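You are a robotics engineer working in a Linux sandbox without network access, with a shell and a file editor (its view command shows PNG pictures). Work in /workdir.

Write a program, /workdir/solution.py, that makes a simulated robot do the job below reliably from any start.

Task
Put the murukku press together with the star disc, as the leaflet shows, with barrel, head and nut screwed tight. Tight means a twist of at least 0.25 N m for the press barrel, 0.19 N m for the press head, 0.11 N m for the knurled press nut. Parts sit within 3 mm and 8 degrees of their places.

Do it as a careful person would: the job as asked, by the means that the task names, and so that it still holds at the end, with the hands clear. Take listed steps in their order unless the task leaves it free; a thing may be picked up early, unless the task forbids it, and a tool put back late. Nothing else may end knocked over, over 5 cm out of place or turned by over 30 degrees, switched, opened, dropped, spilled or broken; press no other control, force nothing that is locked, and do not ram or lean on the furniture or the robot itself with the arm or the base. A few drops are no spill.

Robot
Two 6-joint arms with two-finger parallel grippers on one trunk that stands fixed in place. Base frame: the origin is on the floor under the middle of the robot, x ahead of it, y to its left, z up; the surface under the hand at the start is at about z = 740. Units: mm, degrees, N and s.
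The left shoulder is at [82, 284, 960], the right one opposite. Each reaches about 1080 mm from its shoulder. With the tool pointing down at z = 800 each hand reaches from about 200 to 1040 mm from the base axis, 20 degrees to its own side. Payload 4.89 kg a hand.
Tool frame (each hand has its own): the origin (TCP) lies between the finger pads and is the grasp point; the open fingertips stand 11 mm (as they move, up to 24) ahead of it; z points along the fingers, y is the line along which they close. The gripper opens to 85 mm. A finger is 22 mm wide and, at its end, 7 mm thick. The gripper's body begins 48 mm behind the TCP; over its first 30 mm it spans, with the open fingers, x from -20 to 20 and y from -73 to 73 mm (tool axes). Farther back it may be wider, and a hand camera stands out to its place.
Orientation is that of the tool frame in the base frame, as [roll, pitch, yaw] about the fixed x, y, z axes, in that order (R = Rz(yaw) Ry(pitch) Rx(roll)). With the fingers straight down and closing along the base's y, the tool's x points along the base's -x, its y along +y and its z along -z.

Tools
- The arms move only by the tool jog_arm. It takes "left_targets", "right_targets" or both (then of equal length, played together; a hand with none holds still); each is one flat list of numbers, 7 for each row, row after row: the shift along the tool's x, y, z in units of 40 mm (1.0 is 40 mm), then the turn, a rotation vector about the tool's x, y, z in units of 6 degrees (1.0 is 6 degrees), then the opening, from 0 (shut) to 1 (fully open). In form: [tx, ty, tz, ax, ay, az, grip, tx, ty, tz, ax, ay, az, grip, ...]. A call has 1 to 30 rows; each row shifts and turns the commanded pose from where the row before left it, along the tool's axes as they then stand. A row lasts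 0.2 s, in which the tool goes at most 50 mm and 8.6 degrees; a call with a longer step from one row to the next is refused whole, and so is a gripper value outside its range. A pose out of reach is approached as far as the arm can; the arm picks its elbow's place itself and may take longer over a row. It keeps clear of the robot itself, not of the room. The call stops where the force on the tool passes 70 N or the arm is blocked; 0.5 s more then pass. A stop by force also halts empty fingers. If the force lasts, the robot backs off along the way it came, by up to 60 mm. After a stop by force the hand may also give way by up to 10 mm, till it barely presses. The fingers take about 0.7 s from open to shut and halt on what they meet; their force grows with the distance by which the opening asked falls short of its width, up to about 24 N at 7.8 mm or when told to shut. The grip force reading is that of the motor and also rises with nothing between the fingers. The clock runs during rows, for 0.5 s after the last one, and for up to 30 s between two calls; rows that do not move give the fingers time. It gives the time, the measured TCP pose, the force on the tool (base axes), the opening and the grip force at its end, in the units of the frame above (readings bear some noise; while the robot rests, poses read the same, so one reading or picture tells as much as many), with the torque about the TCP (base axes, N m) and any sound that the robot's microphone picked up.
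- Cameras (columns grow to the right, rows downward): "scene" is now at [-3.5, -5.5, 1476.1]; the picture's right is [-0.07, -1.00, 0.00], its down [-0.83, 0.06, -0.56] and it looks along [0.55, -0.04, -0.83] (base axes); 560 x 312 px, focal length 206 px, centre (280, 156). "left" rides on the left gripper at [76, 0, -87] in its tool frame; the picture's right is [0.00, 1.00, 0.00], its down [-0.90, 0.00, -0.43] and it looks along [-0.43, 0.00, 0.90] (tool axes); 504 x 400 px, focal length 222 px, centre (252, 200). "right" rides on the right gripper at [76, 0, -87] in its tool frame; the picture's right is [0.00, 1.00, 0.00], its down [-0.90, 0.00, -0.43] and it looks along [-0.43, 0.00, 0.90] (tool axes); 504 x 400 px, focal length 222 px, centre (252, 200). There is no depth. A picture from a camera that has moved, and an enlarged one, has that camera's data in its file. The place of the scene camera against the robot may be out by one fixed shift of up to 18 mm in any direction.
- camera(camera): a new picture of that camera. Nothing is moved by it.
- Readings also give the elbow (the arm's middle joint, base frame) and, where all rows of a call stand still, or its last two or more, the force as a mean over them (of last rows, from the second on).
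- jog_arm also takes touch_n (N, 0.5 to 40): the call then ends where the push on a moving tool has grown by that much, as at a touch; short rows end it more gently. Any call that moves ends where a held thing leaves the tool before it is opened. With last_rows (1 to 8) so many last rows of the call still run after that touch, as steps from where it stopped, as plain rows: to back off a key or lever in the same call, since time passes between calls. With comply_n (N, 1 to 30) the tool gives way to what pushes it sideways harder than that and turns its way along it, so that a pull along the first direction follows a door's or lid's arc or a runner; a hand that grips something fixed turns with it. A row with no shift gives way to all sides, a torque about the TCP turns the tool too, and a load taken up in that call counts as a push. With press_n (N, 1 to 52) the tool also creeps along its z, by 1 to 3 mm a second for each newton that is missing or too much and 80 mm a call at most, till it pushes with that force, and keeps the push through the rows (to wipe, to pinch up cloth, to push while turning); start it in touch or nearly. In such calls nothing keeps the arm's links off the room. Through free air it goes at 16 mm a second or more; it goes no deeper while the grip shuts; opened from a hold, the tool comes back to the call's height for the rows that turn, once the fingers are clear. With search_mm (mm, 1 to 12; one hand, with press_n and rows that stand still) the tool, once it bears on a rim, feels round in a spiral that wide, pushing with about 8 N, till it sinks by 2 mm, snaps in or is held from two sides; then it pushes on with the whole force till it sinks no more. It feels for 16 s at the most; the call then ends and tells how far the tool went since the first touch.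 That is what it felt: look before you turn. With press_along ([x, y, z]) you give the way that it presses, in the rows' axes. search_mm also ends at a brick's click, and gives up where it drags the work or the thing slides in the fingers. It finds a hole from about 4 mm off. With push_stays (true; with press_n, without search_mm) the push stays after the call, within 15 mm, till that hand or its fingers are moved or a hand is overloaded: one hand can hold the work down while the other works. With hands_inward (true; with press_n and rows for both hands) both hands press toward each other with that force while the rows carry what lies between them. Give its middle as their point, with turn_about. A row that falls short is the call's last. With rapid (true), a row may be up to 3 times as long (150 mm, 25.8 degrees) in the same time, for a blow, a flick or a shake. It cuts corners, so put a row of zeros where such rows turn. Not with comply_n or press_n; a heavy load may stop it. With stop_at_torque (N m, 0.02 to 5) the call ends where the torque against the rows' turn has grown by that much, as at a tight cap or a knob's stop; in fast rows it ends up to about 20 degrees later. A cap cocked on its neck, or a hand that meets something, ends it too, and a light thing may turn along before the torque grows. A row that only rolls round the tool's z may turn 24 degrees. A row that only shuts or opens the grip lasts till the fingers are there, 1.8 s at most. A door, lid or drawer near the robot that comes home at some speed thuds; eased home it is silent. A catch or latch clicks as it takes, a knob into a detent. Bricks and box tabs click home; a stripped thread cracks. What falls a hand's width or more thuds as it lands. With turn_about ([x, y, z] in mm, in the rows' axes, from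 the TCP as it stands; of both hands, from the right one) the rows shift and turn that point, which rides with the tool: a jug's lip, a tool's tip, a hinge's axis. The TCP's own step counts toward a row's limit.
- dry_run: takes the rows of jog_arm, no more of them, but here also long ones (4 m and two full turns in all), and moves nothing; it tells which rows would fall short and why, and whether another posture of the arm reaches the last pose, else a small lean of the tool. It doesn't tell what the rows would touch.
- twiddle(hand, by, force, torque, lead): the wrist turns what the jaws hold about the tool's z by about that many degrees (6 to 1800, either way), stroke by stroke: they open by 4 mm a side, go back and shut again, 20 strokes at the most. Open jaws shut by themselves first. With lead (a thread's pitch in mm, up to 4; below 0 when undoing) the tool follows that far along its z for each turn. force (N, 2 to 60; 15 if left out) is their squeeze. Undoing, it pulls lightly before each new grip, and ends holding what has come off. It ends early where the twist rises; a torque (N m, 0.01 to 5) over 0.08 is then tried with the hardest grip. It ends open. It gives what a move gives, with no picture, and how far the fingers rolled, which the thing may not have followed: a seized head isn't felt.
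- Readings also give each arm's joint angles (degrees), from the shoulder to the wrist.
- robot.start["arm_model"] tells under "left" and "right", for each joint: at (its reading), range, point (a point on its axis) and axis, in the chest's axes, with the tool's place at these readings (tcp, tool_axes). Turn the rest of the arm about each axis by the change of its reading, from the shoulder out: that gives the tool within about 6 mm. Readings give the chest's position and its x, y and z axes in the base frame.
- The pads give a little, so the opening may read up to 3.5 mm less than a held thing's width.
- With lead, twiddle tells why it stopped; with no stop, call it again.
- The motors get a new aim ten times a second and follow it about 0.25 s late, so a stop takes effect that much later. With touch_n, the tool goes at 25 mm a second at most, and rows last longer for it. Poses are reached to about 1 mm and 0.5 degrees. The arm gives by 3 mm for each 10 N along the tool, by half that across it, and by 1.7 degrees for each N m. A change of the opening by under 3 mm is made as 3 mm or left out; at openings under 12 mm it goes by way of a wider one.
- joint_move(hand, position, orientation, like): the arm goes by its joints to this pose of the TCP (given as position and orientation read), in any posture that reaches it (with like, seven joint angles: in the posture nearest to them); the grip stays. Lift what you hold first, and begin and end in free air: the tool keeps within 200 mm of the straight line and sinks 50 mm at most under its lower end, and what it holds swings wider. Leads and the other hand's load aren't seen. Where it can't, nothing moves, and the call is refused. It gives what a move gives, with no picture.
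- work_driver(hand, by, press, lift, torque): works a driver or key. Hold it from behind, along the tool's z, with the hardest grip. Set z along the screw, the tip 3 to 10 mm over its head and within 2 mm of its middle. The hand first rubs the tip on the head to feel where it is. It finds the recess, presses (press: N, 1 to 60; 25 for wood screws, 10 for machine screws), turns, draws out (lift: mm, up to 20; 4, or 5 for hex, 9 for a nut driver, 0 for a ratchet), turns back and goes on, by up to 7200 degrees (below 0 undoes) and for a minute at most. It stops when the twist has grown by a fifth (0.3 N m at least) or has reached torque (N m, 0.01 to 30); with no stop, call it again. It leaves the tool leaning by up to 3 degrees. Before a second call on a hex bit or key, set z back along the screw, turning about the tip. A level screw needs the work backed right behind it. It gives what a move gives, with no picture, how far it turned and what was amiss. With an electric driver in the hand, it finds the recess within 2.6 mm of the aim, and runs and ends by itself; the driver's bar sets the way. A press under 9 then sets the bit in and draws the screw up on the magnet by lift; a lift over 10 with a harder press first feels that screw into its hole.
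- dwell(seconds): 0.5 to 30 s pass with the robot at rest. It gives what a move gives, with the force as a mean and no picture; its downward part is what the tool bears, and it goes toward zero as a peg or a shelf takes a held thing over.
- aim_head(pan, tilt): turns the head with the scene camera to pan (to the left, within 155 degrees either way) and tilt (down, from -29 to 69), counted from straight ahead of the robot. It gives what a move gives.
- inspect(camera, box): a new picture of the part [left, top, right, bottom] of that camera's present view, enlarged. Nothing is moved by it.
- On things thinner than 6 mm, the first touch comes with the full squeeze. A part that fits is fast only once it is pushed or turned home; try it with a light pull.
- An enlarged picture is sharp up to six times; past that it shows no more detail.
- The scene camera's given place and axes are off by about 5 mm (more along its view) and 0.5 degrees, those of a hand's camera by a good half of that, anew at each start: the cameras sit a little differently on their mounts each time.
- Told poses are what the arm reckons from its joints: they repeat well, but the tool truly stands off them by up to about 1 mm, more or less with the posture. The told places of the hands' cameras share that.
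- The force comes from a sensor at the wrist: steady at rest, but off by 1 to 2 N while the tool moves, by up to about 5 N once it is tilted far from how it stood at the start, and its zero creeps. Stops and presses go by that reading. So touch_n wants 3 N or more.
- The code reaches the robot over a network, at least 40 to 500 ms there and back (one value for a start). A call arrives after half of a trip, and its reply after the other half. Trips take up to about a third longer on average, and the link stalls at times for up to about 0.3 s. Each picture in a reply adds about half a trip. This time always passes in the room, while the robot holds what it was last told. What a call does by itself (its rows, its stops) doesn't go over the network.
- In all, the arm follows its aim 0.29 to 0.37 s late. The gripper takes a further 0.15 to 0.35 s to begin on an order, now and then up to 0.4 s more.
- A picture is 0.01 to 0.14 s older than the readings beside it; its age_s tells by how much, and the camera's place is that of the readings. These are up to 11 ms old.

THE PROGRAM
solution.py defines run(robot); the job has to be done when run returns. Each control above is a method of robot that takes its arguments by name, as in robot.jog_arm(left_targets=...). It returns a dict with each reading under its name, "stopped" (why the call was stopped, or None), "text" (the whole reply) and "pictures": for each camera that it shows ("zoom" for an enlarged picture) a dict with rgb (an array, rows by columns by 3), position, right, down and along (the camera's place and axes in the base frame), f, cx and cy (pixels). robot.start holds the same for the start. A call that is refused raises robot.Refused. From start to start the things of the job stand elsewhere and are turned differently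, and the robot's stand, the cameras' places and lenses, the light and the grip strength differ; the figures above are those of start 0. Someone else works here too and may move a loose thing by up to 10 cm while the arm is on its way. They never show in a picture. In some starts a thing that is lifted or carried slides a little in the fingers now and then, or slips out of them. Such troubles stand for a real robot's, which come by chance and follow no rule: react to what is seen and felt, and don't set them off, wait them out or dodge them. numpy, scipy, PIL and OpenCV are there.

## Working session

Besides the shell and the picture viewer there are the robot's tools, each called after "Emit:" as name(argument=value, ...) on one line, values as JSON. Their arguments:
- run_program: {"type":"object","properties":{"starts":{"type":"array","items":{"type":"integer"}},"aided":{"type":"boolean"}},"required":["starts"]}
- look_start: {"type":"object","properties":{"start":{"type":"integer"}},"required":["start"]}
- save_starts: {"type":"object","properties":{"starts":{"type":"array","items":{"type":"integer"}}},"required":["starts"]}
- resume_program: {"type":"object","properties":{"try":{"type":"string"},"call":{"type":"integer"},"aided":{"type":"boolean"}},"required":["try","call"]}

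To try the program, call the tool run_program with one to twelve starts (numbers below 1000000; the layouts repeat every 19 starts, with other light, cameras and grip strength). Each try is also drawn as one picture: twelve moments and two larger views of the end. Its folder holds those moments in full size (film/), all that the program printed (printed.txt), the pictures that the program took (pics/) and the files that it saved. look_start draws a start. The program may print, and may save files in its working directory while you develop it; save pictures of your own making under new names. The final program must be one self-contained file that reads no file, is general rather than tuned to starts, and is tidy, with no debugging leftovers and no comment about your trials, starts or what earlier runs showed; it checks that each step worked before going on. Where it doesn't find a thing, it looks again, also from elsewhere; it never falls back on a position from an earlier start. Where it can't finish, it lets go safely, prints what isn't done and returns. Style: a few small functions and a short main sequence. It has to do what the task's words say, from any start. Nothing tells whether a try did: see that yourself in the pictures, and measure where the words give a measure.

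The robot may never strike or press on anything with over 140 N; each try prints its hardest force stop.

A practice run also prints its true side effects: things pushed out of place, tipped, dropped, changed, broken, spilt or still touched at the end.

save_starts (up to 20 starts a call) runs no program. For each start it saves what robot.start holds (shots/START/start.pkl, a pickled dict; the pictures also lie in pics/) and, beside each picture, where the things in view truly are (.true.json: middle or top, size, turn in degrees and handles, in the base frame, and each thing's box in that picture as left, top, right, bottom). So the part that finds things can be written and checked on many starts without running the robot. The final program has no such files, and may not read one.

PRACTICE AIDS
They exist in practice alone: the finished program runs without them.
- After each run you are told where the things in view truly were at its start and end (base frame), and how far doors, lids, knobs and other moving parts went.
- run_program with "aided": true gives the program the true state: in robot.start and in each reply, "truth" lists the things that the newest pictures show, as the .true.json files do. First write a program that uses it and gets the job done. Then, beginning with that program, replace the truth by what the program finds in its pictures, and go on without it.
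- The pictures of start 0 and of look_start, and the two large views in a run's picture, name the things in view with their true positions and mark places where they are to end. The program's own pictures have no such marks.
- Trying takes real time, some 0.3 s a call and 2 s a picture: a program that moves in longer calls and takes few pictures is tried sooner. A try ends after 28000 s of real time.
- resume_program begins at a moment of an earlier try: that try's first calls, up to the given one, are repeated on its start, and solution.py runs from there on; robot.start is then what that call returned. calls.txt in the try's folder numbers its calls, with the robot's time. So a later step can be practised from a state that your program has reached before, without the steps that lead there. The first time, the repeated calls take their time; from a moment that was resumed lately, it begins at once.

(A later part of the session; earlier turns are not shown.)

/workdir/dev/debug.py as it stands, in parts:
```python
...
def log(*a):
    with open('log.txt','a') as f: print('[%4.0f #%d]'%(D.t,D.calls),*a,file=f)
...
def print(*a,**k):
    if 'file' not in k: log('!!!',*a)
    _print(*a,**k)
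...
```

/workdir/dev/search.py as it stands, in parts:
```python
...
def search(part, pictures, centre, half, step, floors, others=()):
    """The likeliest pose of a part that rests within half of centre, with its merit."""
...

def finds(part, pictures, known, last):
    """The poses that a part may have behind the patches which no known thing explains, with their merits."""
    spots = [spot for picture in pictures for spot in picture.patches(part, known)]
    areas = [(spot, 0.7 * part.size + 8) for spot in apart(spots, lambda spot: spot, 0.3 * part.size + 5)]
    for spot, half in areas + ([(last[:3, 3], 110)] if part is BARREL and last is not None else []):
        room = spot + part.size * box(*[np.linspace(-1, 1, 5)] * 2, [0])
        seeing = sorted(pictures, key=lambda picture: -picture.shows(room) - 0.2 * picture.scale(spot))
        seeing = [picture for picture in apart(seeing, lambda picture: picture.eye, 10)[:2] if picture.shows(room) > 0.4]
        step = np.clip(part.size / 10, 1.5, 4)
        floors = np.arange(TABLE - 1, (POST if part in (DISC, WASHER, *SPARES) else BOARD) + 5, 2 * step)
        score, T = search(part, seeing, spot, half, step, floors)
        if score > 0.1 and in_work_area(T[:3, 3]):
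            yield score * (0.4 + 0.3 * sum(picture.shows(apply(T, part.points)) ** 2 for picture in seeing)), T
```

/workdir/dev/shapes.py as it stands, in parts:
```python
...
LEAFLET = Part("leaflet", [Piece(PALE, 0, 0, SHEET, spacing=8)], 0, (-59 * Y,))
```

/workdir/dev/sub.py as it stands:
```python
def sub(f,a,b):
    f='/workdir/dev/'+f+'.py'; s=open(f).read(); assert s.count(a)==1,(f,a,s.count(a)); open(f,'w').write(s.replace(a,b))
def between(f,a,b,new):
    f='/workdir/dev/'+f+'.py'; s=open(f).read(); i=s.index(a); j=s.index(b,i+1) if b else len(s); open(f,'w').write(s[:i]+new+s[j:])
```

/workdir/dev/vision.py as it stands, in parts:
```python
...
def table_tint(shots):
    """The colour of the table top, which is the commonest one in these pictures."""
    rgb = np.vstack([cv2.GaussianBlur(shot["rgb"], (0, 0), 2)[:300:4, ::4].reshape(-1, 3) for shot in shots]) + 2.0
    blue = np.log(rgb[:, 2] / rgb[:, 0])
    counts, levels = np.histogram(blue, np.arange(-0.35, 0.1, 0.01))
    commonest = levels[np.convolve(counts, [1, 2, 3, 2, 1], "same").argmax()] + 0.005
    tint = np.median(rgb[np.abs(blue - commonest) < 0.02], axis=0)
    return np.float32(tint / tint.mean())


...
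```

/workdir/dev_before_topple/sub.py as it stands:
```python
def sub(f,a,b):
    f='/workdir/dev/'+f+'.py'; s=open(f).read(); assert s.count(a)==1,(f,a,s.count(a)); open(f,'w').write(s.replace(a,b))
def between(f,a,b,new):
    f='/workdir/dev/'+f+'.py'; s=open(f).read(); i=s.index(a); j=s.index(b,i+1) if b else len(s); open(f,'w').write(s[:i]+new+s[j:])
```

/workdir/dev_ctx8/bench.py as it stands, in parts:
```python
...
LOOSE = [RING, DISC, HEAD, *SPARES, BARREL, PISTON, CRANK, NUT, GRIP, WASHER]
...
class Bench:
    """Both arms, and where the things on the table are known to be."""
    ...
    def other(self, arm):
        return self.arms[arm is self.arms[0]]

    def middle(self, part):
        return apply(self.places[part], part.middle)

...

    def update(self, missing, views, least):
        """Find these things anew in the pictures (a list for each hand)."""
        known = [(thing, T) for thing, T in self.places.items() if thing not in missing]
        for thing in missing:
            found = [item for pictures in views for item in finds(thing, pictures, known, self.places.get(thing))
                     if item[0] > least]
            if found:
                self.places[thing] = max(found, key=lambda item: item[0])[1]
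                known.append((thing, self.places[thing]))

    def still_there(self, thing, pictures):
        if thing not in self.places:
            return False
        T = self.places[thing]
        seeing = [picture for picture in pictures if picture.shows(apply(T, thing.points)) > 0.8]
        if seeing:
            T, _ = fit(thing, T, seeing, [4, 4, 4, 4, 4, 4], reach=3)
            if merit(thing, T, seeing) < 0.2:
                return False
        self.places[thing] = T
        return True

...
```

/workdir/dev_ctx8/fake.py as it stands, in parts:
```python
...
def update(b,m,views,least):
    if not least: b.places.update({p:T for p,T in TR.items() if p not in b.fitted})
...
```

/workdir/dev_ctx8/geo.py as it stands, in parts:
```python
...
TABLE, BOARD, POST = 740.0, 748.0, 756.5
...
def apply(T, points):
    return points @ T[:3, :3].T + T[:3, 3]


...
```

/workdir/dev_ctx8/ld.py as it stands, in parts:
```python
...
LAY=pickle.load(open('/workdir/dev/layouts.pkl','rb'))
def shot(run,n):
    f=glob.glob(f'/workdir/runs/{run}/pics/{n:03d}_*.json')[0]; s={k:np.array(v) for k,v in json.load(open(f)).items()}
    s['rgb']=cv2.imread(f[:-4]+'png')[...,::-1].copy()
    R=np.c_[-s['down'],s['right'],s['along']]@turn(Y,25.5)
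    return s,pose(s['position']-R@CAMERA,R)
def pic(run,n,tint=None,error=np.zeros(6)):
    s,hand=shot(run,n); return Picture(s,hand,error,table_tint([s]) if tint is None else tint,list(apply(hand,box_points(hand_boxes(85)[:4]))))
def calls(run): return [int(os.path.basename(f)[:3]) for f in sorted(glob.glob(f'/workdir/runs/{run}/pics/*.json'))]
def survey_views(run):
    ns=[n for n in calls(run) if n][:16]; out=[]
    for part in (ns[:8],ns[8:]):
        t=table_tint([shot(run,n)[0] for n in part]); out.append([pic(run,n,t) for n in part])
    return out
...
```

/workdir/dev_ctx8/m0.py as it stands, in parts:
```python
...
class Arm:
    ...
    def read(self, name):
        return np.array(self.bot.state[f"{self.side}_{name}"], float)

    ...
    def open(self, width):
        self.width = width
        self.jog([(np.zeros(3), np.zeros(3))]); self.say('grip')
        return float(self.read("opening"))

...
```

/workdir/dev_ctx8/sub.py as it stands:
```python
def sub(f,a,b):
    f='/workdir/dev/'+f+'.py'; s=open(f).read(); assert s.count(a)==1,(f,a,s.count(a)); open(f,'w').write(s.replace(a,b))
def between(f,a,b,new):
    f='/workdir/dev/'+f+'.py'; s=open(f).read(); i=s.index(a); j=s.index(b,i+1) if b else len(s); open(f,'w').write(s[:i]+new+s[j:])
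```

```bash
cd /workdir && cat > /tmp/ed.py <<'EOF'
exec(open('dev/sub.py').read())
sub('vision','''which is the commonest one in these pictures''','''which is the commonest bright one in these pictures''')
sub('vision','''np.histogram(blue, np.arange(-0.35, 0.1, 0.01))''','''np.histogram(blue, np.arange(-0.8, 0.3, 0.01), weights=rgb[:, 2] ** 2)''')
EOF
python /tmp/ed.py
cat > dev/t_survey.py <<'EOF'
exec(open('/workdir/dev/ld.py').read())
cv2.setNumThreads(1)
TN={'ring':'press ring','star disc':'star disc','barrel':'press barrel','piston':'press piston','head':'press head','crank':'press crank','washer':'press washer','nut':'knurled press nut','grip':'crank grip'}
for d in sys.argv[1:]:
    run=os.path.basename(d); L=LAY[int(run.split('start')[1])%19]; views=survey_views(run); out=[]
    ns=[n for n in calls(run) if n]; tints=[table_tint([shot(run,n)[0] for n in q]) for q in (ns[:8],ns[8:16])]
    s,T=search(LEAFLET,[pic(run,ns[16],tints[0])],(880,150),200,5,[TABLE]); known=[(LEAFLET,T)] if s>.1 else []
    for thing in LOOSE:
        found=sorted([i for ps in views for i in finds(thing,ps,known,None)],key=lambda i:-i[0])
        if found: known.append((thing,found[0][1]))
        if thing.name not in TN: continue
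        c=L.get(TN[thing.name],{}).get('centre') or np.add(L['star disc']['centre'],[90,-50,0]); ok=[np.linalg.norm((apply(U,thing.middle)-c)[:2])<20 for _,U in found]
        g=max([0]+[i[0] for i,o in zip(found,ok) if o]); b=max([0]+[i[0] for i,o in zip(found,ok) if not o])
        out.append('%s %2.0f/%-2.0f%s'%(thing.name[:2],100*g,100*b,'!' if g<=b else '?' if g<1.4*b else ' '))
    print(run[:3],run[9:],*['%.2f'%np.log(t[2]/t[0]) for t in tints],'le %.2f'%s,*out,flush=True)
EOF
(timeout 570 python dev/t_survey.py runs/053_* > /tmp/o1 & timeout 570 python dev/t_survey.py runs/059_* > /tmp/o2; wait); cat /tmp/o1 /tmp/o2; ls runs | grep -E "^02[78]" | wc -l; ls runs/027_* | head -8
```

```text
053 53 -0.24 -0.21 le 0.45 ri 61/14  st 37/0   he 40/0   ba 48/21  pi 76/15  cr 57/12  nu 50/0   gr 66/0   wa 39/0  
053 54 -0.35 -0.31 le 0.26 ri 62/17  st 45/0   he 49/0   ba 28/11  pi 59/15  cr 52/16  nu 32/0   gr 52/0   wa 53/0  
053 55 -0.25 -0.26 le 0.39 ri 62/15  st 35/15  he 41/0   ba 48/22  pi 66/12  cr 30/13  nu 54/0   gr 55/11  wa 46/0  
053 57 -0.13 -0.20 le 0.43 ri 60/11  st 42/0   he 31/0   ba 39/14  pi 28/29! cr 54/15  nu 38/0   gr 36/0   wa 50/0  
053 59 -0.31 -0.42 le 0.34 ri 62/11  st 44/0   he 44/0   ba 26/11  pi  0/14! cr  0/10! nu 36/0   gr 49/0   wa 46/14 
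053 63 -0.28 -0.31 le 0.42 ri 62/13  st 40/0   he 31/0   ba 51/12  pi 83/15  cr 51/14  nu 41/0   gr 48/10  wa 69/0  
053 64 -0.16 -0.08 le 0.45 ri 65/14  st 42/15  he 43/0   ba 31/13  pi 61/11  cr 44/15  nu 46/0   gr 47/0   wa 68/0  
053 65 -0.16 -0.14 le 0.52 ri 65/16  st 54/14  he 47/0   ba 39/16  pi 83/15  cr 54/17  nu 48/0   gr  0/62! wa 65/0  
059 56 -0.29 -0.29 le 0.43 ri 64/14  st 41/0   he 27/0   ba 42/15  pi 71/15  cr 63/12  nu 44/0   gr 53/0   wa 39/0  
059 58 -0.28 -0.47 le 0.46 ri 62/0   st 41/13  he 49/0   ba 31/12  pi 75/13  cr 56/14  nu 30/0   gr 50/0   wa 57/13 
059 60 -0.24 -0.24 le 0.46 ri 62/11  st 41/7   he 21/0   ba 47/12  pi 63/13  cr 39/12  nu 41/0   gr 66/0   wa 60/0  
059 61 -0.19 -0.24 le 0.43 ri 62/18  st 41/0   he 45/0   ba 34/19  pi 78/16  cr 62/13  nu 40/0   gr 57/0   wa 59/0  
059 62 -0.22 -0.10 le 0.37 ri 58/0   st 44/0   he 27/0   ba 49/16  pi 82/12  cr 60/22  nu 57/0   gr 56/0   wa 53/0  
059 66 -0.17 -0.23 le 0.48 ri 65/11  st 42/0   he 40/0   ba 52/11  pi 47/12  cr 33/14  nu 55/0   gr 65/0   wa 60/0  
059 67 -0.30 -0.21 le 0.37 ri 62/0   st 54/0   he 33/0   ba 48/15  pi 78/14  cr 58/15  nu 27/0   gr 51/0   wa 64/0  
059 68 -0.44 -0.30 le 0.36 ri 59/10  st 34/14  he 41/0   ba 35/22  pi 61/13  cr 52/16  nu 55/0   gr 49/0   wa 52/0  
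13
runs/027_start2:
calls.txt
film.png
printed.txt
shots.pkl
solution.py

runs/027_start3:
```

```bash
cd /workdir && grep -B4 -A12 "disagree" runs/059_start56/log.txt | grep -v "jog\|update" | cut -c1-200; grep calib[0-9] runs/059_start56/log.txt | cut -c1-170; echo; grep -A10 "height 16[01]" runs/059_start60/log.txt | cut -c1-180 | head -14; echo; grep -B6 -A3 "slipped" runs/059_start6[26]/log.txt | cut -c18-200
```

```text
[  93 #69]    calib6 [-1.2  0.1 -2.2] [0.58, -0.05, 0.05] [0.66, 0.62, 0.61, 0.67, 0.62, 0.6] est-true [-0.2 -0.4 -0.1] tilt 0.1/0
[  93 #69]   calibrate_hand left
[ 116 #83]    search7 calibrate_hand ring 0.64 [472.9  32.  753.2] est-true [ 52.9 -32.    4.2] tilt 0.8/0
[ 116 #83]    calib8 [-2.4  0.6  4.7] [-0.09, 0.04, 0.19] [0.64, 0.67, 0.63, 0.61, 0.0, 0.0] est-true [ 54.7 -31.1  -0. ] tilt 0.2/0
[ 116 #83] !!! set_ring (ring): the pictures of the ring disagree
[ 128 #91]    search9 find_press press 0.66 [418.8  63.4 749.2] 
[ 131 #93]   pick left ring
[ 136 #101]    search10 look ring 0.62 [417.   62.7 753.8] est-true [-3.  -1.3  4.8] tilt 0.5/0
[ 136 #105]    choose [417.   62.7 770.4] az 180 lean 0
[ 140 #108]    fit11 pick ring sup 0.60 shift [0.  0.1 0.1] turn 0.6 est-true [-3.  -1.2  5. ] tilt 0.4/0
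[ 140 #108]    fit12 pick ring sup 0.61 shift [ 0.3  0.1 -0.3] turn 0.1 est-true [-2.6 -1.   4.6] tilt 0.5/0
[ 147 #111]      grip l [417.   62.6 769.6] op 56.7 f 30.7 F [-0.1 -0.1  0.3]
[ 148 #116]    choose [472.8  33.1 764.2] az -180 lean 1
[ 148 #116]   set_down left
[ 156 #120]      let go l [472.3  33.6 769.9] op 69.3
[  93 #69]    calib6 [-1.2  0.1 -2.2] [0.58, -0.05, 0.05] [0.66, 0.62, 0.61, 0.67, 0.62, 0.6] est-true [-0.2 -0.4 -0.1] tilt 0.1/0
[ 116 #83]    calib8 [-2.4  0.6  4.7] [-0.09, 0.04, 0.19] [0.64, 0.67, 0.63, 0.61, 0.0, 0.0] est-true [ 54.7 -31.1  -0. ] tilt 0.2/0
[ 173 #134]    calib14 [-2.6  0.6  4.7] [-0.1, 0.14, 0.14] [0.62, 0.64, 0.61, 0.57, 0.61, 0.62] est-true [-0.8 -0.3 -0. ] tilt 0.0/0
[ 196 #148]    calib16 [-0.5 -0.9 -1.7] [0.32, -0.3, -0.14] [0.65, 0.64, 0.62, 0.61, 0.61, 0.61] est-true [-0.6 -0.6 -0.1] tilt 0.1/0

[1136 #631]    height 161.1
[1137 #632]      let go r [478.9 -66.2 927.8] op 34.4
[1139 #633]   push_crank right
[1149 #636]      jog r push_crank 6 [479.3 -64.8 926.2] F [ 0.2 -0.6  1.6] Tz 0.01 op 12.4 q7 100 STOP row 24 (right hand): the force on the tool changed by as mu 
[1150 #637]   sits right crank
[1157 #642]    fit94 sight_press press sup 0.52 shift [-0.3 -0.1  0. ] turn 0.0 est-true [-0.4 -0.2]
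[1161 #645]    fit95 sight_press press sup 0.49 shift [ 0.2 -0.1  0.1] turn 0.0 est-true [-0.3 -0.4]
[1161 #646]    fit96 sits crank sup 0.54 shift [-0.4 -1.4 -0.2] turn 5.3 est-true [-0.4 -0.3  1.6] tilt 4.8/8
[1161 #646]   truth he [ 0.  0. 84.] t0 cr [  6.  -25.  148.2] t8
[1161 #646] STEP 8 fit_part washer cpu 111
[1166 #648]   pick left washer

log.txt-[ 691 #475]    fit68 pick crank sup 0.64 shift [ 0.3  0.2 -0.4] turn 0.7 est-true [-0.1 -0.9  1.4] tilt 0.6/0
log.txt-[ 691 #475]    fit69 pick crank sup 0.65 shift [-0.4  0.5  0.7] turn 0.1 est-true [-0.6 -0.4  2.1] tilt 0.5/0
log.txt-[ 697 #478]      grip r [ 548.5 -261.4  775.2] op 21.8 f 22.9 F [ 1.1 -1.2 -0.4]
log.txt-[ 698 #479]   insert right crank
log.txt-[ 698 #481]    choose [608.6  39.5 915.9] az 104 lean 1
log.txt-[ 702 #482]      jog r insert [592.5 -35.3 970.6] F [ 0.5 -0.2 -1. ] Tz -0.02 op 0.0 q7 90 STOP row 12 (right hand): the held thing left the tool; the comm heard: thud
log.txt:[ 702 #482] !!! fit_part (crank): the crank slipped out of the fingers
log.txt-[ 709 #490]    search70 find_press press 0.34 [609.2  38.9 826.1] 
log.txt-[ 709 #490]   pick right crank
log.txt-[ 715 #498]    update sp:478,195 sp:473,377 cr:1 nu:2 gr:1 wa:2 le:833,221

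log.txt-[ 220 #177]    fit23 pick barrel sup 0.63 shift [-0.  -0.1 -0.1] turn 0.2 est-true [-0.   0.2  0.5] tilt 0.2/180
log.txt-[ 220 #177]    fit24 pick barrel sup 0.63 shift [-0.3 -0.1  0.4] turn 0.2 est-true [-0.4  0.1  0.8] tilt 0.0/180
log.txt-[ 227 #180]      grip r [ 508.9 -195.3  827.8] op 48.1 f 25.0 F [ 0.5 -1.2  0.4]
log.txt-[ 228 #181]   insert right barrel
log.txt-[ 228 #183]    choose [ 458.8 -107.3  839.3] az -180 lean 0
log.txt-[ 230 #184]      jog r insert [ 461.5 -112.2  875. ] F [ 0.5 -0.4 -0.1] Tz 0.00 op 18.5 q7 22 STOP row 5 (right hand): the held thing left the tool; the comma 
log.txt:[ 230 #184] !!! fit_part (barrel): the barrel slipped out of the fingers
log.txt-[ 242 #195]    search25 find_press press 0.34 [ 459.3 -107.2  747.8] 
log.txt-[ 242 #195]   pick left barrel
log.txt-[ 246 #203]    update he:2 ba:2 sp:321,52 sp:333,231 pi:2 cr:4 nu:6 gr:5 wa:2 le:746,43
```

```bash
cd /workdir && for s in 57 59; do grep -m1 update runs/053_start$s/log.txt; done; echo; grep -h -m1 update runs/04[2379]_*/log.txt | cut -c18-; cat > /tmp/t.py <<'EOF'
exec(open('/workdir/dev/ld.py').read())
rows=[]
for run,idx in ('053_start59',[(0,2),(0,4),(1,2),(1,3)]),('053_start57',[(0,0),(0,2),(0,4),(0,5)]):
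    v=survey_views(run); ps=[v[a][b] for a,b in idx]
    rows.append(np.hstack([cv2.resize(np.clip(p.rgb[...,::-1]*1.6,0,255).astype(np.uint8),(400,318)) for p in ps]))
    rows.append(np.hstack([cv2.resize(np.dstack([p.colours[2]*255]*3).astype(np.uint8),(400,318)) for p in ps]))
cv2.imwrite('/tmp/a.png',np.vstack(rows))
EOF
python /tmp/t.py
```

```text
[  22 #26]    update ri:6 st:4 he:7 ba:10 sp:398,193 sp:529,184 pi:6 cr:4 nu:5 gr:4 wa:7 le:769,207
[  21 #26]    update ri:5 st:6 he:6 ba:5 sp:590,205 sp:595,384 pi:5 cr:4 nu:2 gr:3 wa:4 le:968,186

ate ri:0 st:4 he:2 ba:3 sp:296,150 sp:303,329 pi:1 cr:3 nu:3 gr:3 wa:2 le:727,143
ate ri:4 st:7 he:7 ba:8 sp:589,207 sp:593,385 pi:9 cr:6 nu:4 gr:6 wa:5 le:964,189
ate ri:6 st:5 he:5 ba:10 sp:379,196 sp:365,373 pi:3 cr:3 nu:3 gr:6 wa:5 le:744,228
ate ri:3 st:8 he:1 ba:4 sp:361,140 sp:353,318 pi:7 cr:3 nu:2 gr:3 wa:6 le:718,167
ate ri:8 st:10 he:7 ba:6 sp:366,195 sp:357,373 pi:8 cr:0 nu:1 gr:2 wa:9 le:747,197
ate ri:6 st:2 he:1 ba:3 sp:319,53 sp:333,232 pi:2 cr:6 nu:3 gr:4 wa:2 le:745,43
ate ri:8 st:6 he:6 ba:5 sp:398,191 sp:398,370 pi:4 cr:4 nu:3 gr:4 wa:5 le:774,191
ate ri:5 st:8 he:4 ba:4 sp:432,196 sp:428,375 pi:5 cr:6 nu:7 gr:3 wa:5 le:805,221
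ate ri:2 st:10 he:8 ba:5 sp:390,154 sp:378,332 pi:6 cr:5 nu:4 gr:4 wa:7 le:760,216
ate ri:2 st:7 he:5 ba:3 sp:446,96 sp:446,275 pi:6 cr:2 nu:2 gr:1 wa:6 le:824,120
ate ri:8 st:9 he:3 ba:2 sp:592,195 sp:593,373 pi:6 cr:6 nu:6 gr:7 wa:5 le:976,191
ate ri:3 st:7 he:5 ba:4 sp:537,150 sp:532,330 pi:6 cr:6 nu:5 gr:6 wa:6 le:923,199
ate ri:3 st:8 he:4 ba:3 sp:343,197 sp:343,375 pi:4 cr:5 nu:4 gr:4 wa:7 le:721,216
ate ri:8 st:8 he:2 ba:176 sp:442,323 sp:678,165 pi:107 cr:7 nu:6 gr:8 wa:6 le:827,190
ate ri:6 st:5 he:2 ba:2 sp:345,193 sp:345,373 pi:2 cr:7 nu:6 gr:9 wa:3 le:742,201
ate ri:2 st:5 he:3 ba:9 sp:394,195 sp:525,185 pi:3 cr:5 nu:2 gr:3 wa:0 le:764,209
ate ri:5 st:5 he:6 ba:4 sp:299,327 sp:292,148 pi:5 cr:5 nu:4 gr:4 wa:4 le:726,143
ate ri:10 st:6 he:6 ba:6 sp:584,206 sp:588,385 pi:4 cr:7 nu:10 gr:12 wa:5 le:957,186
ate ri:5 st:7 he:4 ba:6 sp:340,97 sp:340,275 pi:6 cr:2 nu:4 gr:3 wa:5 le:704,150
ate ri:8 st:7 he:11 ba:9 sp:387,199 sp:372,378 pi:7 cr:3 nu:3 gr:4 wa:9 le:753,229
ate ri:6 st:5 he:8 ba:5 sp:483,199 sp:478,378 pi:5 cr:7 nu:4 gr:6 wa:5 le:833,221
ate ri:3 st:5 he:8 ba:5 sp:364,145 sp:357,325 pi:4 cr:3 nu:4 gr:1 wa:5 le:723,171
ate ri:6 st:5 he:6 ba:2 sp:347,146 sp:347,325 pi:3 cr:7 nu:5 gr:6 wa:3 le:743,158
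ate ri:4 st:4 he:4 ba:3 sp:367,192 sp:358,371 pi:2 cr:3 nu:3 gr:4 wa:2 le:751,195
ate ri:4 st:7 he:7 ba:7 sp:317,56 sp:331,236 pi:6 cr:3 nu:8 gr:6 wa:8 le:757,49
ate ri:8 st:7 he:8 ba:7 sp:398,201 sp:398,379 pi:7 cr:3 nu:3 gr:0 wa:7 le:767,203
ate ri:2 st:5 he:2 ba:3 sp:436,194 sp:431,373 pi:2 cr:6 nu:5 gr:9 wa:4 le:817,213
ate ri:4 st:9 he:7 ba:6 sp:387,150 sp:375,329 pi:7 cr:4 nu:3 gr:3 wa:7 le:758,199
ate ri:8 st:6 he:10 ba:8 sp:448,98 sp:447,277 pi:8 cr:11 nu:7 gr:7 wa:10 le:831,124
ate ri:7 st:3 he:4 ba:8 sp:596,193 sp:597,372 pi:3 cr:7 nu:8 gr:7 wa:6 le:989,192
```

View /tmp/a.png

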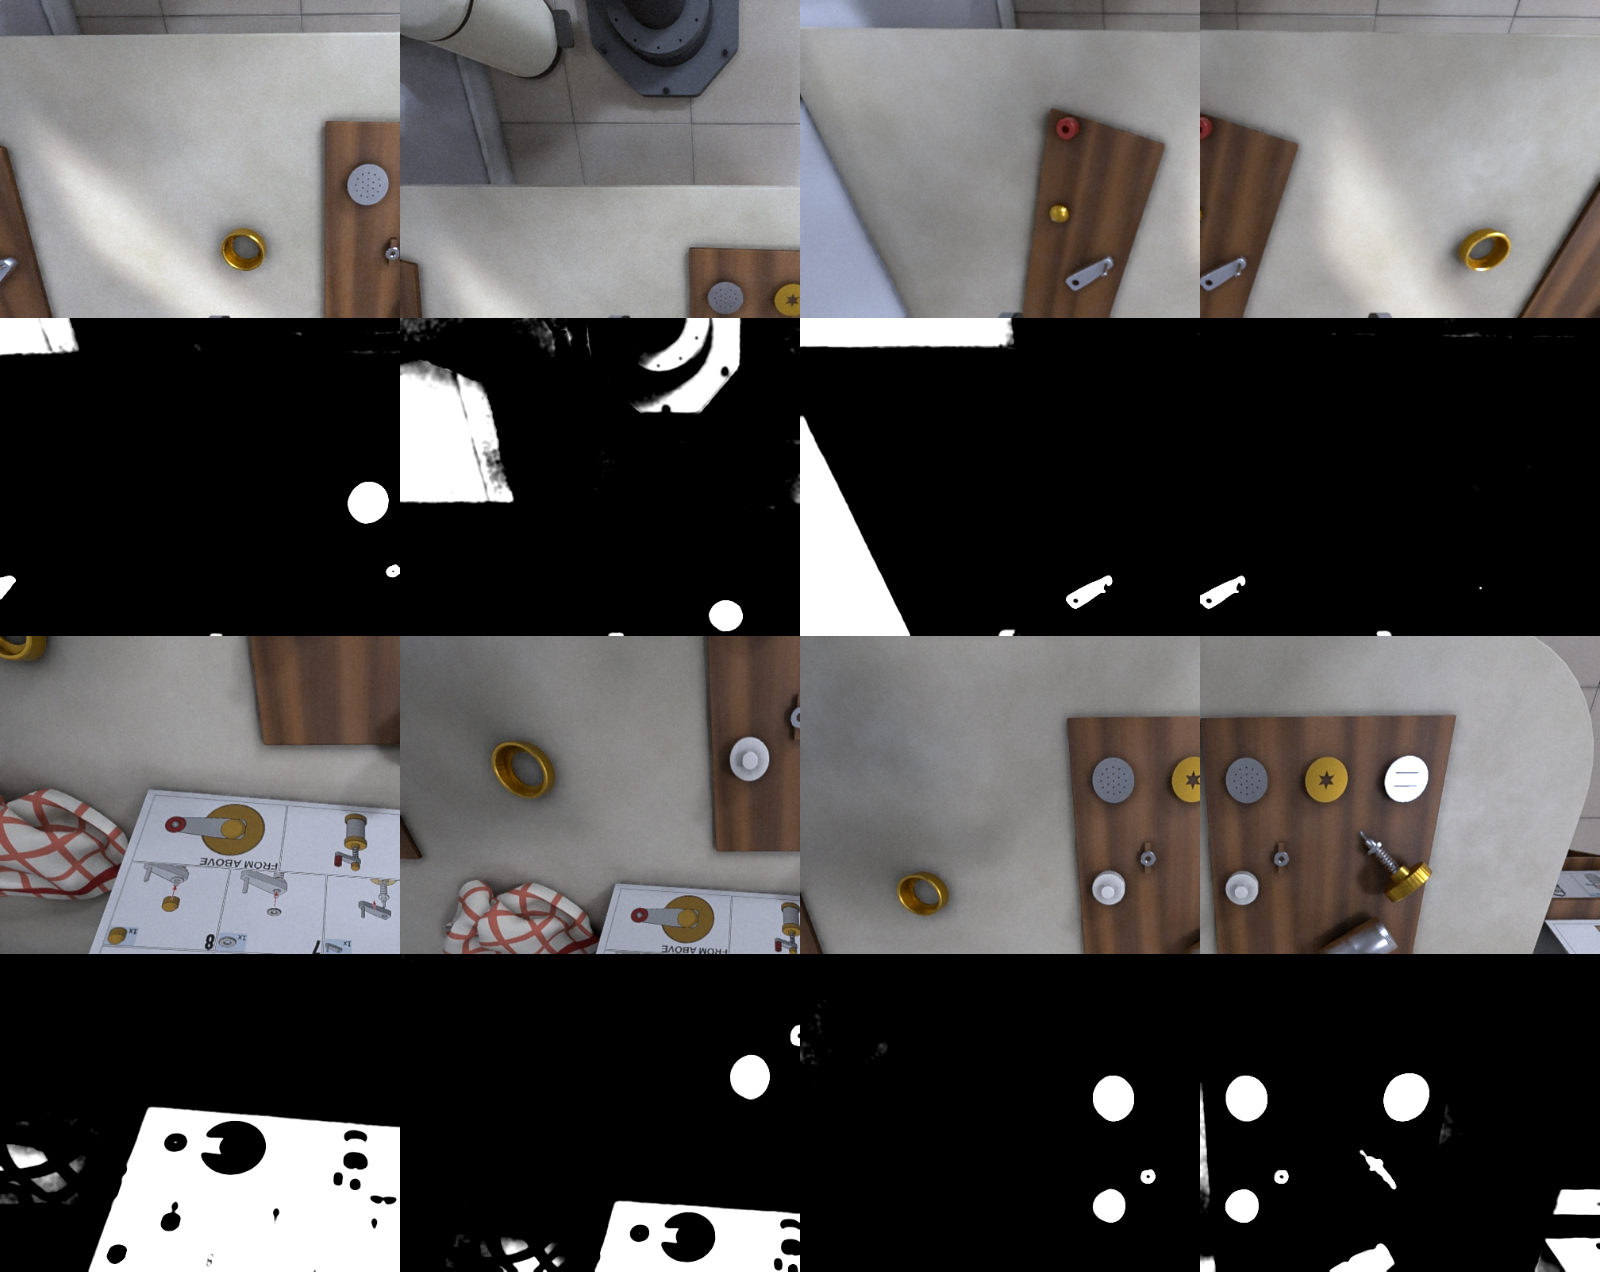

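```bash
cd /workdir && cat > /tmp/ed.py <<'EOF'
exec(open('dev/sub.py').read())
between('bench','''    def update(self''','''    def still_there''','''    def update(self, missing, views, least):
        """Find these things anew in the pictures (a list for each hand); the surest find takes each place."""
        known, taken = [(thing, T) for thing, T in self.places.items() if thing not in missing], {}
        found = [(score, thing, T) for thing, pictures in product(missing, views)
                 for score, T in finds(thing, pictures, known, self.places.get(thing)) if score > least]
        for _, thing, T in sorted(found, key=lambda item: -item[0]):
            if thing not in taken and not any(overlap(thing, T, *item) for item in taken.items()):
                taken[thing] = T
        self.places.update(taken)

''')
sub('search','''def finds(part''','''def overlap(part, T, other, place):
    """Whether the middle of either thing lies on the other, seen from above."""
    offsets = np.r_[apply(T, part.cloud) - apply(place, other.middle), apply(place, other.cloud) - apply(T, part.middle)]
    return np.linalg.norm(offsets[:, :2], axis=1).min() < 8


def finds(part''')
EOF
python /tmp/ed.py
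cat > dev/t_survey.py <<'EOF'
exec(open('/workdir/dev/ld.py').read())
import time
cv2.setNumThreads(1)
TN={'ring':'press ring','star disc':'star disc','barrel':'press barrel','piston':'press piston','head':'press head','crank':'press crank','washer':'press washer','nut':'knurled press nut','grip':'crank grip'}
_finds=finds
def finds(p,*a):
    for i in _finds(p,*a): F.append((p,*i)); yield i
for d in sys.argv[1:]:
    run=os.path.basename(d); L=LAY[int(run.split('start')[1])%19]; views=survey_views(run); out=[]; F=[]; t0=time.time()
    ns=[n for n in calls(run) if n]; tints=[table_tint([shot(run,n)[0] for n in q]) for q in (ns[:8],ns[8:16])]
    s,T=search(LEAFLET,[pic(run,ns[16],tints[0])],(880,150),200,5,[TABLE]); b=Bench.__new__(Bench); b.places={LEAFLET:T} if s>.1 else {}
    b.update(LOOSE,views,0)
    for thing in LOOSE:
        if thing not in b.places: out.append(thing.name[:2]+' MISSING'); continue
        if thing.name not in TN: out.append('' if abs(np.linalg.norm(b.middle(thing)-L['star disc']['centre'])-90)<15 else 'SPARE!'); continue
        c=L.get(TN[thing.name],{}).get('centre') or np.add(L['star disc']['centre'],[90,-50,0]); ok=lambda U:np.linalg.norm((apply(U,thing.middle)-c)[:2])<20
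        g=max([0]+[v for p,v,U in F if p is thing and ok(U)]); w=max([0]+[v for p,v,U in F if p is thing and not ok(U) and not any(overlap(p,U,q,V) for q,V in b.places.items() if q is not LEAFLET)])
        out.append('%s %2.0f/%-2.0f%s'%(thing.name[:2],100*g,100*w,'!' if not ok(b.places[thing]) else '?' if g<1.4*w else ' '))
    print(run[:3],run[9:],*['%.2f'%np.log(t[2]/t[0]) for t in tints],'le %.2f'%s,*out,'%.0fs'%(time.time()-t0),flush=True)
EOF
export OMP_NUM_THREADS=1; (timeout 570 python dev/t_survey.py runs/053_* > /tmp/o1 & timeout 570 python dev/t_survey.py runs/059_* > /tmp/o2; wait); cat /tmp/o1 /tmp/o2; python - <<'EOF'
exec(open('/workdir/dev/ld.py').read())
print({k:v['centre'] for k,v in LAY[2].items()})
for p in LOOSE: print(p.name,'%.1f'%np.linalg.norm((p.cloud-p.middle)[:,:2],axis=1).min(),end='; ')
EOF
```

```text
053 53 -0.24 -0.21 le 0.45 ri 61/14  st 37/0   he 40/0     ba 48/21  pi 76/37  cr 57/12  nu 50/0   gr 66/0   wa 39/0   72s
053 54 -0.35 -0.31 le 0.26 ri 62/14  st 45/0   he 49/0     ba 28/12  pi 59/28  cr 52/16  nu 32/0   gr 52/0   wa 53/0   79s
053 55 -0.25 -0.26 le 0.39 ri 62/15  st 35/0   he 41/0     ba 48/22  pi 66/35  cr 30/13  nu 54/0   gr 55/11  wa 46/0   55s
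053 57 -0.13 -0.20 le 0.43 ri 60/11  st 42/0   he 31/0     ba 39/14  pi 78/29  cr 54/15  nu 38/0   gr 36/0   wa 50/0   60s
053 59 -0.31 -0.42 le 0.34 ri 62/11  st 44/0   he 44/0     ba 26/11  pi  0/0 ! cr 53/10  nu 36/0   gr 49/0   wa 46/8   65s
053 63 -0.28 -0.31 le 0.42 ri 62/13  st 40/0   he 31/0     ba 51/15  pi 83/31  cr 51/14  nu 41/0   gr 48/10  wa 69/0   63s
053 64 -0.16 -0.08 le 0.45 ri 65/10  st 42/0   he 43/0     ba 31/13  pi 61/29  cr 44/15  nu 46/0   gr 47/0   wa 68/0   59s
053 65 -0.16 -0.14 le 0.52 ri 65/12  st 54/0   he 47/0     ba 39/18  pi 83/29  cr 54/17  nu 48/0   gr  0/62! wa 65/0   55s
059 56 -0.29 -0.29 le 0.43 ri 64/14  st 41/0   he 27/0     ba 42/19  pi 71/33  cr 63/12  nu 44/0   gr 53/0   wa 39/0   77s
059 58 -0.28 -0.47 le 0.46 ri 62/0   st 41/0   he 49/0     ba 31/15  pi 75/32  cr 56/14  nu 30/0   gr 50/0   wa 57/0   53s
059 60 -0.24 -0.24 le 0.46 ri 62/11  st 41/0   he 21/0     ba 47/12  pi 63/32  cr 39/12  nu 41/0   gr 66/0   wa 60/0   56s
059 61 -0.19 -0.24 le 0.43 ri 62/15  st 41/0   he 45/0     ba 34/19  pi 78/29  cr 62/13  nu 40/0   gr 57/0   wa 59/0   67s
059 62 -0.22 -0.10 le 0.37 ri 58/0   st 44/0   he 27/0     ba 49/16  pi 82/36  cr 60/22  nu 57/0   gr 56/0   wa 53/0   74s
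059 66 -0.17 -0.23 le 0.48 ri 65/11  st 42/0   he 40/0     ba 52/13  pi 47/26  cr 33/14  nu 55/0   gr 65/0   wa 60/0   70s
059 67 -0.30 -0.21 le 0.37 ri 62/0   st 54/0   he 33/0     ba 48/17  pi 78/32  cr 58/15  nu 27/0   gr 51/0   wa 64/0   63s
059 68 -0.44 -0.30 le 0.36 ri 59/0   st 34/0   he 41/0     ba 35/22  pi 61/26  cr 52/16  nu 55/0   gr 49/0   wa 52/0   97s
{'press ring': [678.0, 42.0, 749.0], 'star disc': [590.0, 293.0, 758.0], 'press piston': [832.0, 175.0, 761.0], 'press crank': [712.0, -311.0, 767.0], 'press washer': [679.0, 241.0, 757.0], 'crank grip': [529.0, -321.0, 762.0], 'press barrel': [769.0, 300.0, 772.0], 'press head': [687.0, 341.0, 765.0], 'knurled press nut': [625.0, -342.0, 757.0], 'ribbon disc': [593.0, 383.0, 758.0], 'press crank board': [673.0, -319.0, 744.0], 'press disc board': [675.0, 291.0, 748.0], 'sieve disc': [588.0, 203.0, 758.0], 'towel': [948.0, -164.0, 763.0], 'murukku press leaflet': [968.0, 188.0, 873.0]}
ring 28.3; star disc 23.5; head 2.9; spare disc 23.5; spare disc 23.5; barrel 23.8; piston 8.0; crank 5.4; nut 8.4; grip 8.8; washer 9.0; 
```

```bash
cd /workdir && ls dev && wc -l dev/{geo,shapes,vision,search,arm,bench,hands,steps}.py && cat build.sh
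```

```text
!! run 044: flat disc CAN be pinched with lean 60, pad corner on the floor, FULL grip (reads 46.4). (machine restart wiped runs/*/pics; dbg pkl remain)
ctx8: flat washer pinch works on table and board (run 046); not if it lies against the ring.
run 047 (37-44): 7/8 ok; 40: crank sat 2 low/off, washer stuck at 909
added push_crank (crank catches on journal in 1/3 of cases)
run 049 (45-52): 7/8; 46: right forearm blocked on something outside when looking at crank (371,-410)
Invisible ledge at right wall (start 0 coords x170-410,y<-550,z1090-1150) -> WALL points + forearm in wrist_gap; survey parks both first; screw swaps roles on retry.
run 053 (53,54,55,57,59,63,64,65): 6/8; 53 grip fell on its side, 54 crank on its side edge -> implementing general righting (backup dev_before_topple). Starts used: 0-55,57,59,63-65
arm.py
bench.py
cal.pkl
d1.py
debug.py
e1.py
e10.py
e11.py
e12.py
e13.py
e14.py
e15.py
e16.py
e2.py
e3.py
e4.py
e5.py
e6.py
e7.py
e8.py
e9.py
fake.py
fit.pkl
geo.py
hands.py
ins.sh
layouts.pkl
ld.py
lib0.py
m0.py
off.py
raw.py
reach.py
search.py
shapes.py
show.py
steps.py
sub.py
t_nut.py
t_nut2.py
t_survey.py
tile.py
vision.py
viz.py
x1.py
x2.py
   70 dev/geo.py
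  112 dev/shapes.py
  174 dev/vision.py
  103 dev/search.py
  205 dev/arm.py
  205 dev/bench.py
  245 dev/hands.py
  213 dev/steps.py
 1327 total
#!/bin/bash
cd /workdir/dev; cat geo.py shapes.py vision.py search.py arm.py bench.py hands.py steps.py > ../solution.py
for f in "$@"; do cat $f.py >> ../solution.py; done; python -m pyflakes ../solution.py 2>/dev/null; wc -l ../solution.py
```

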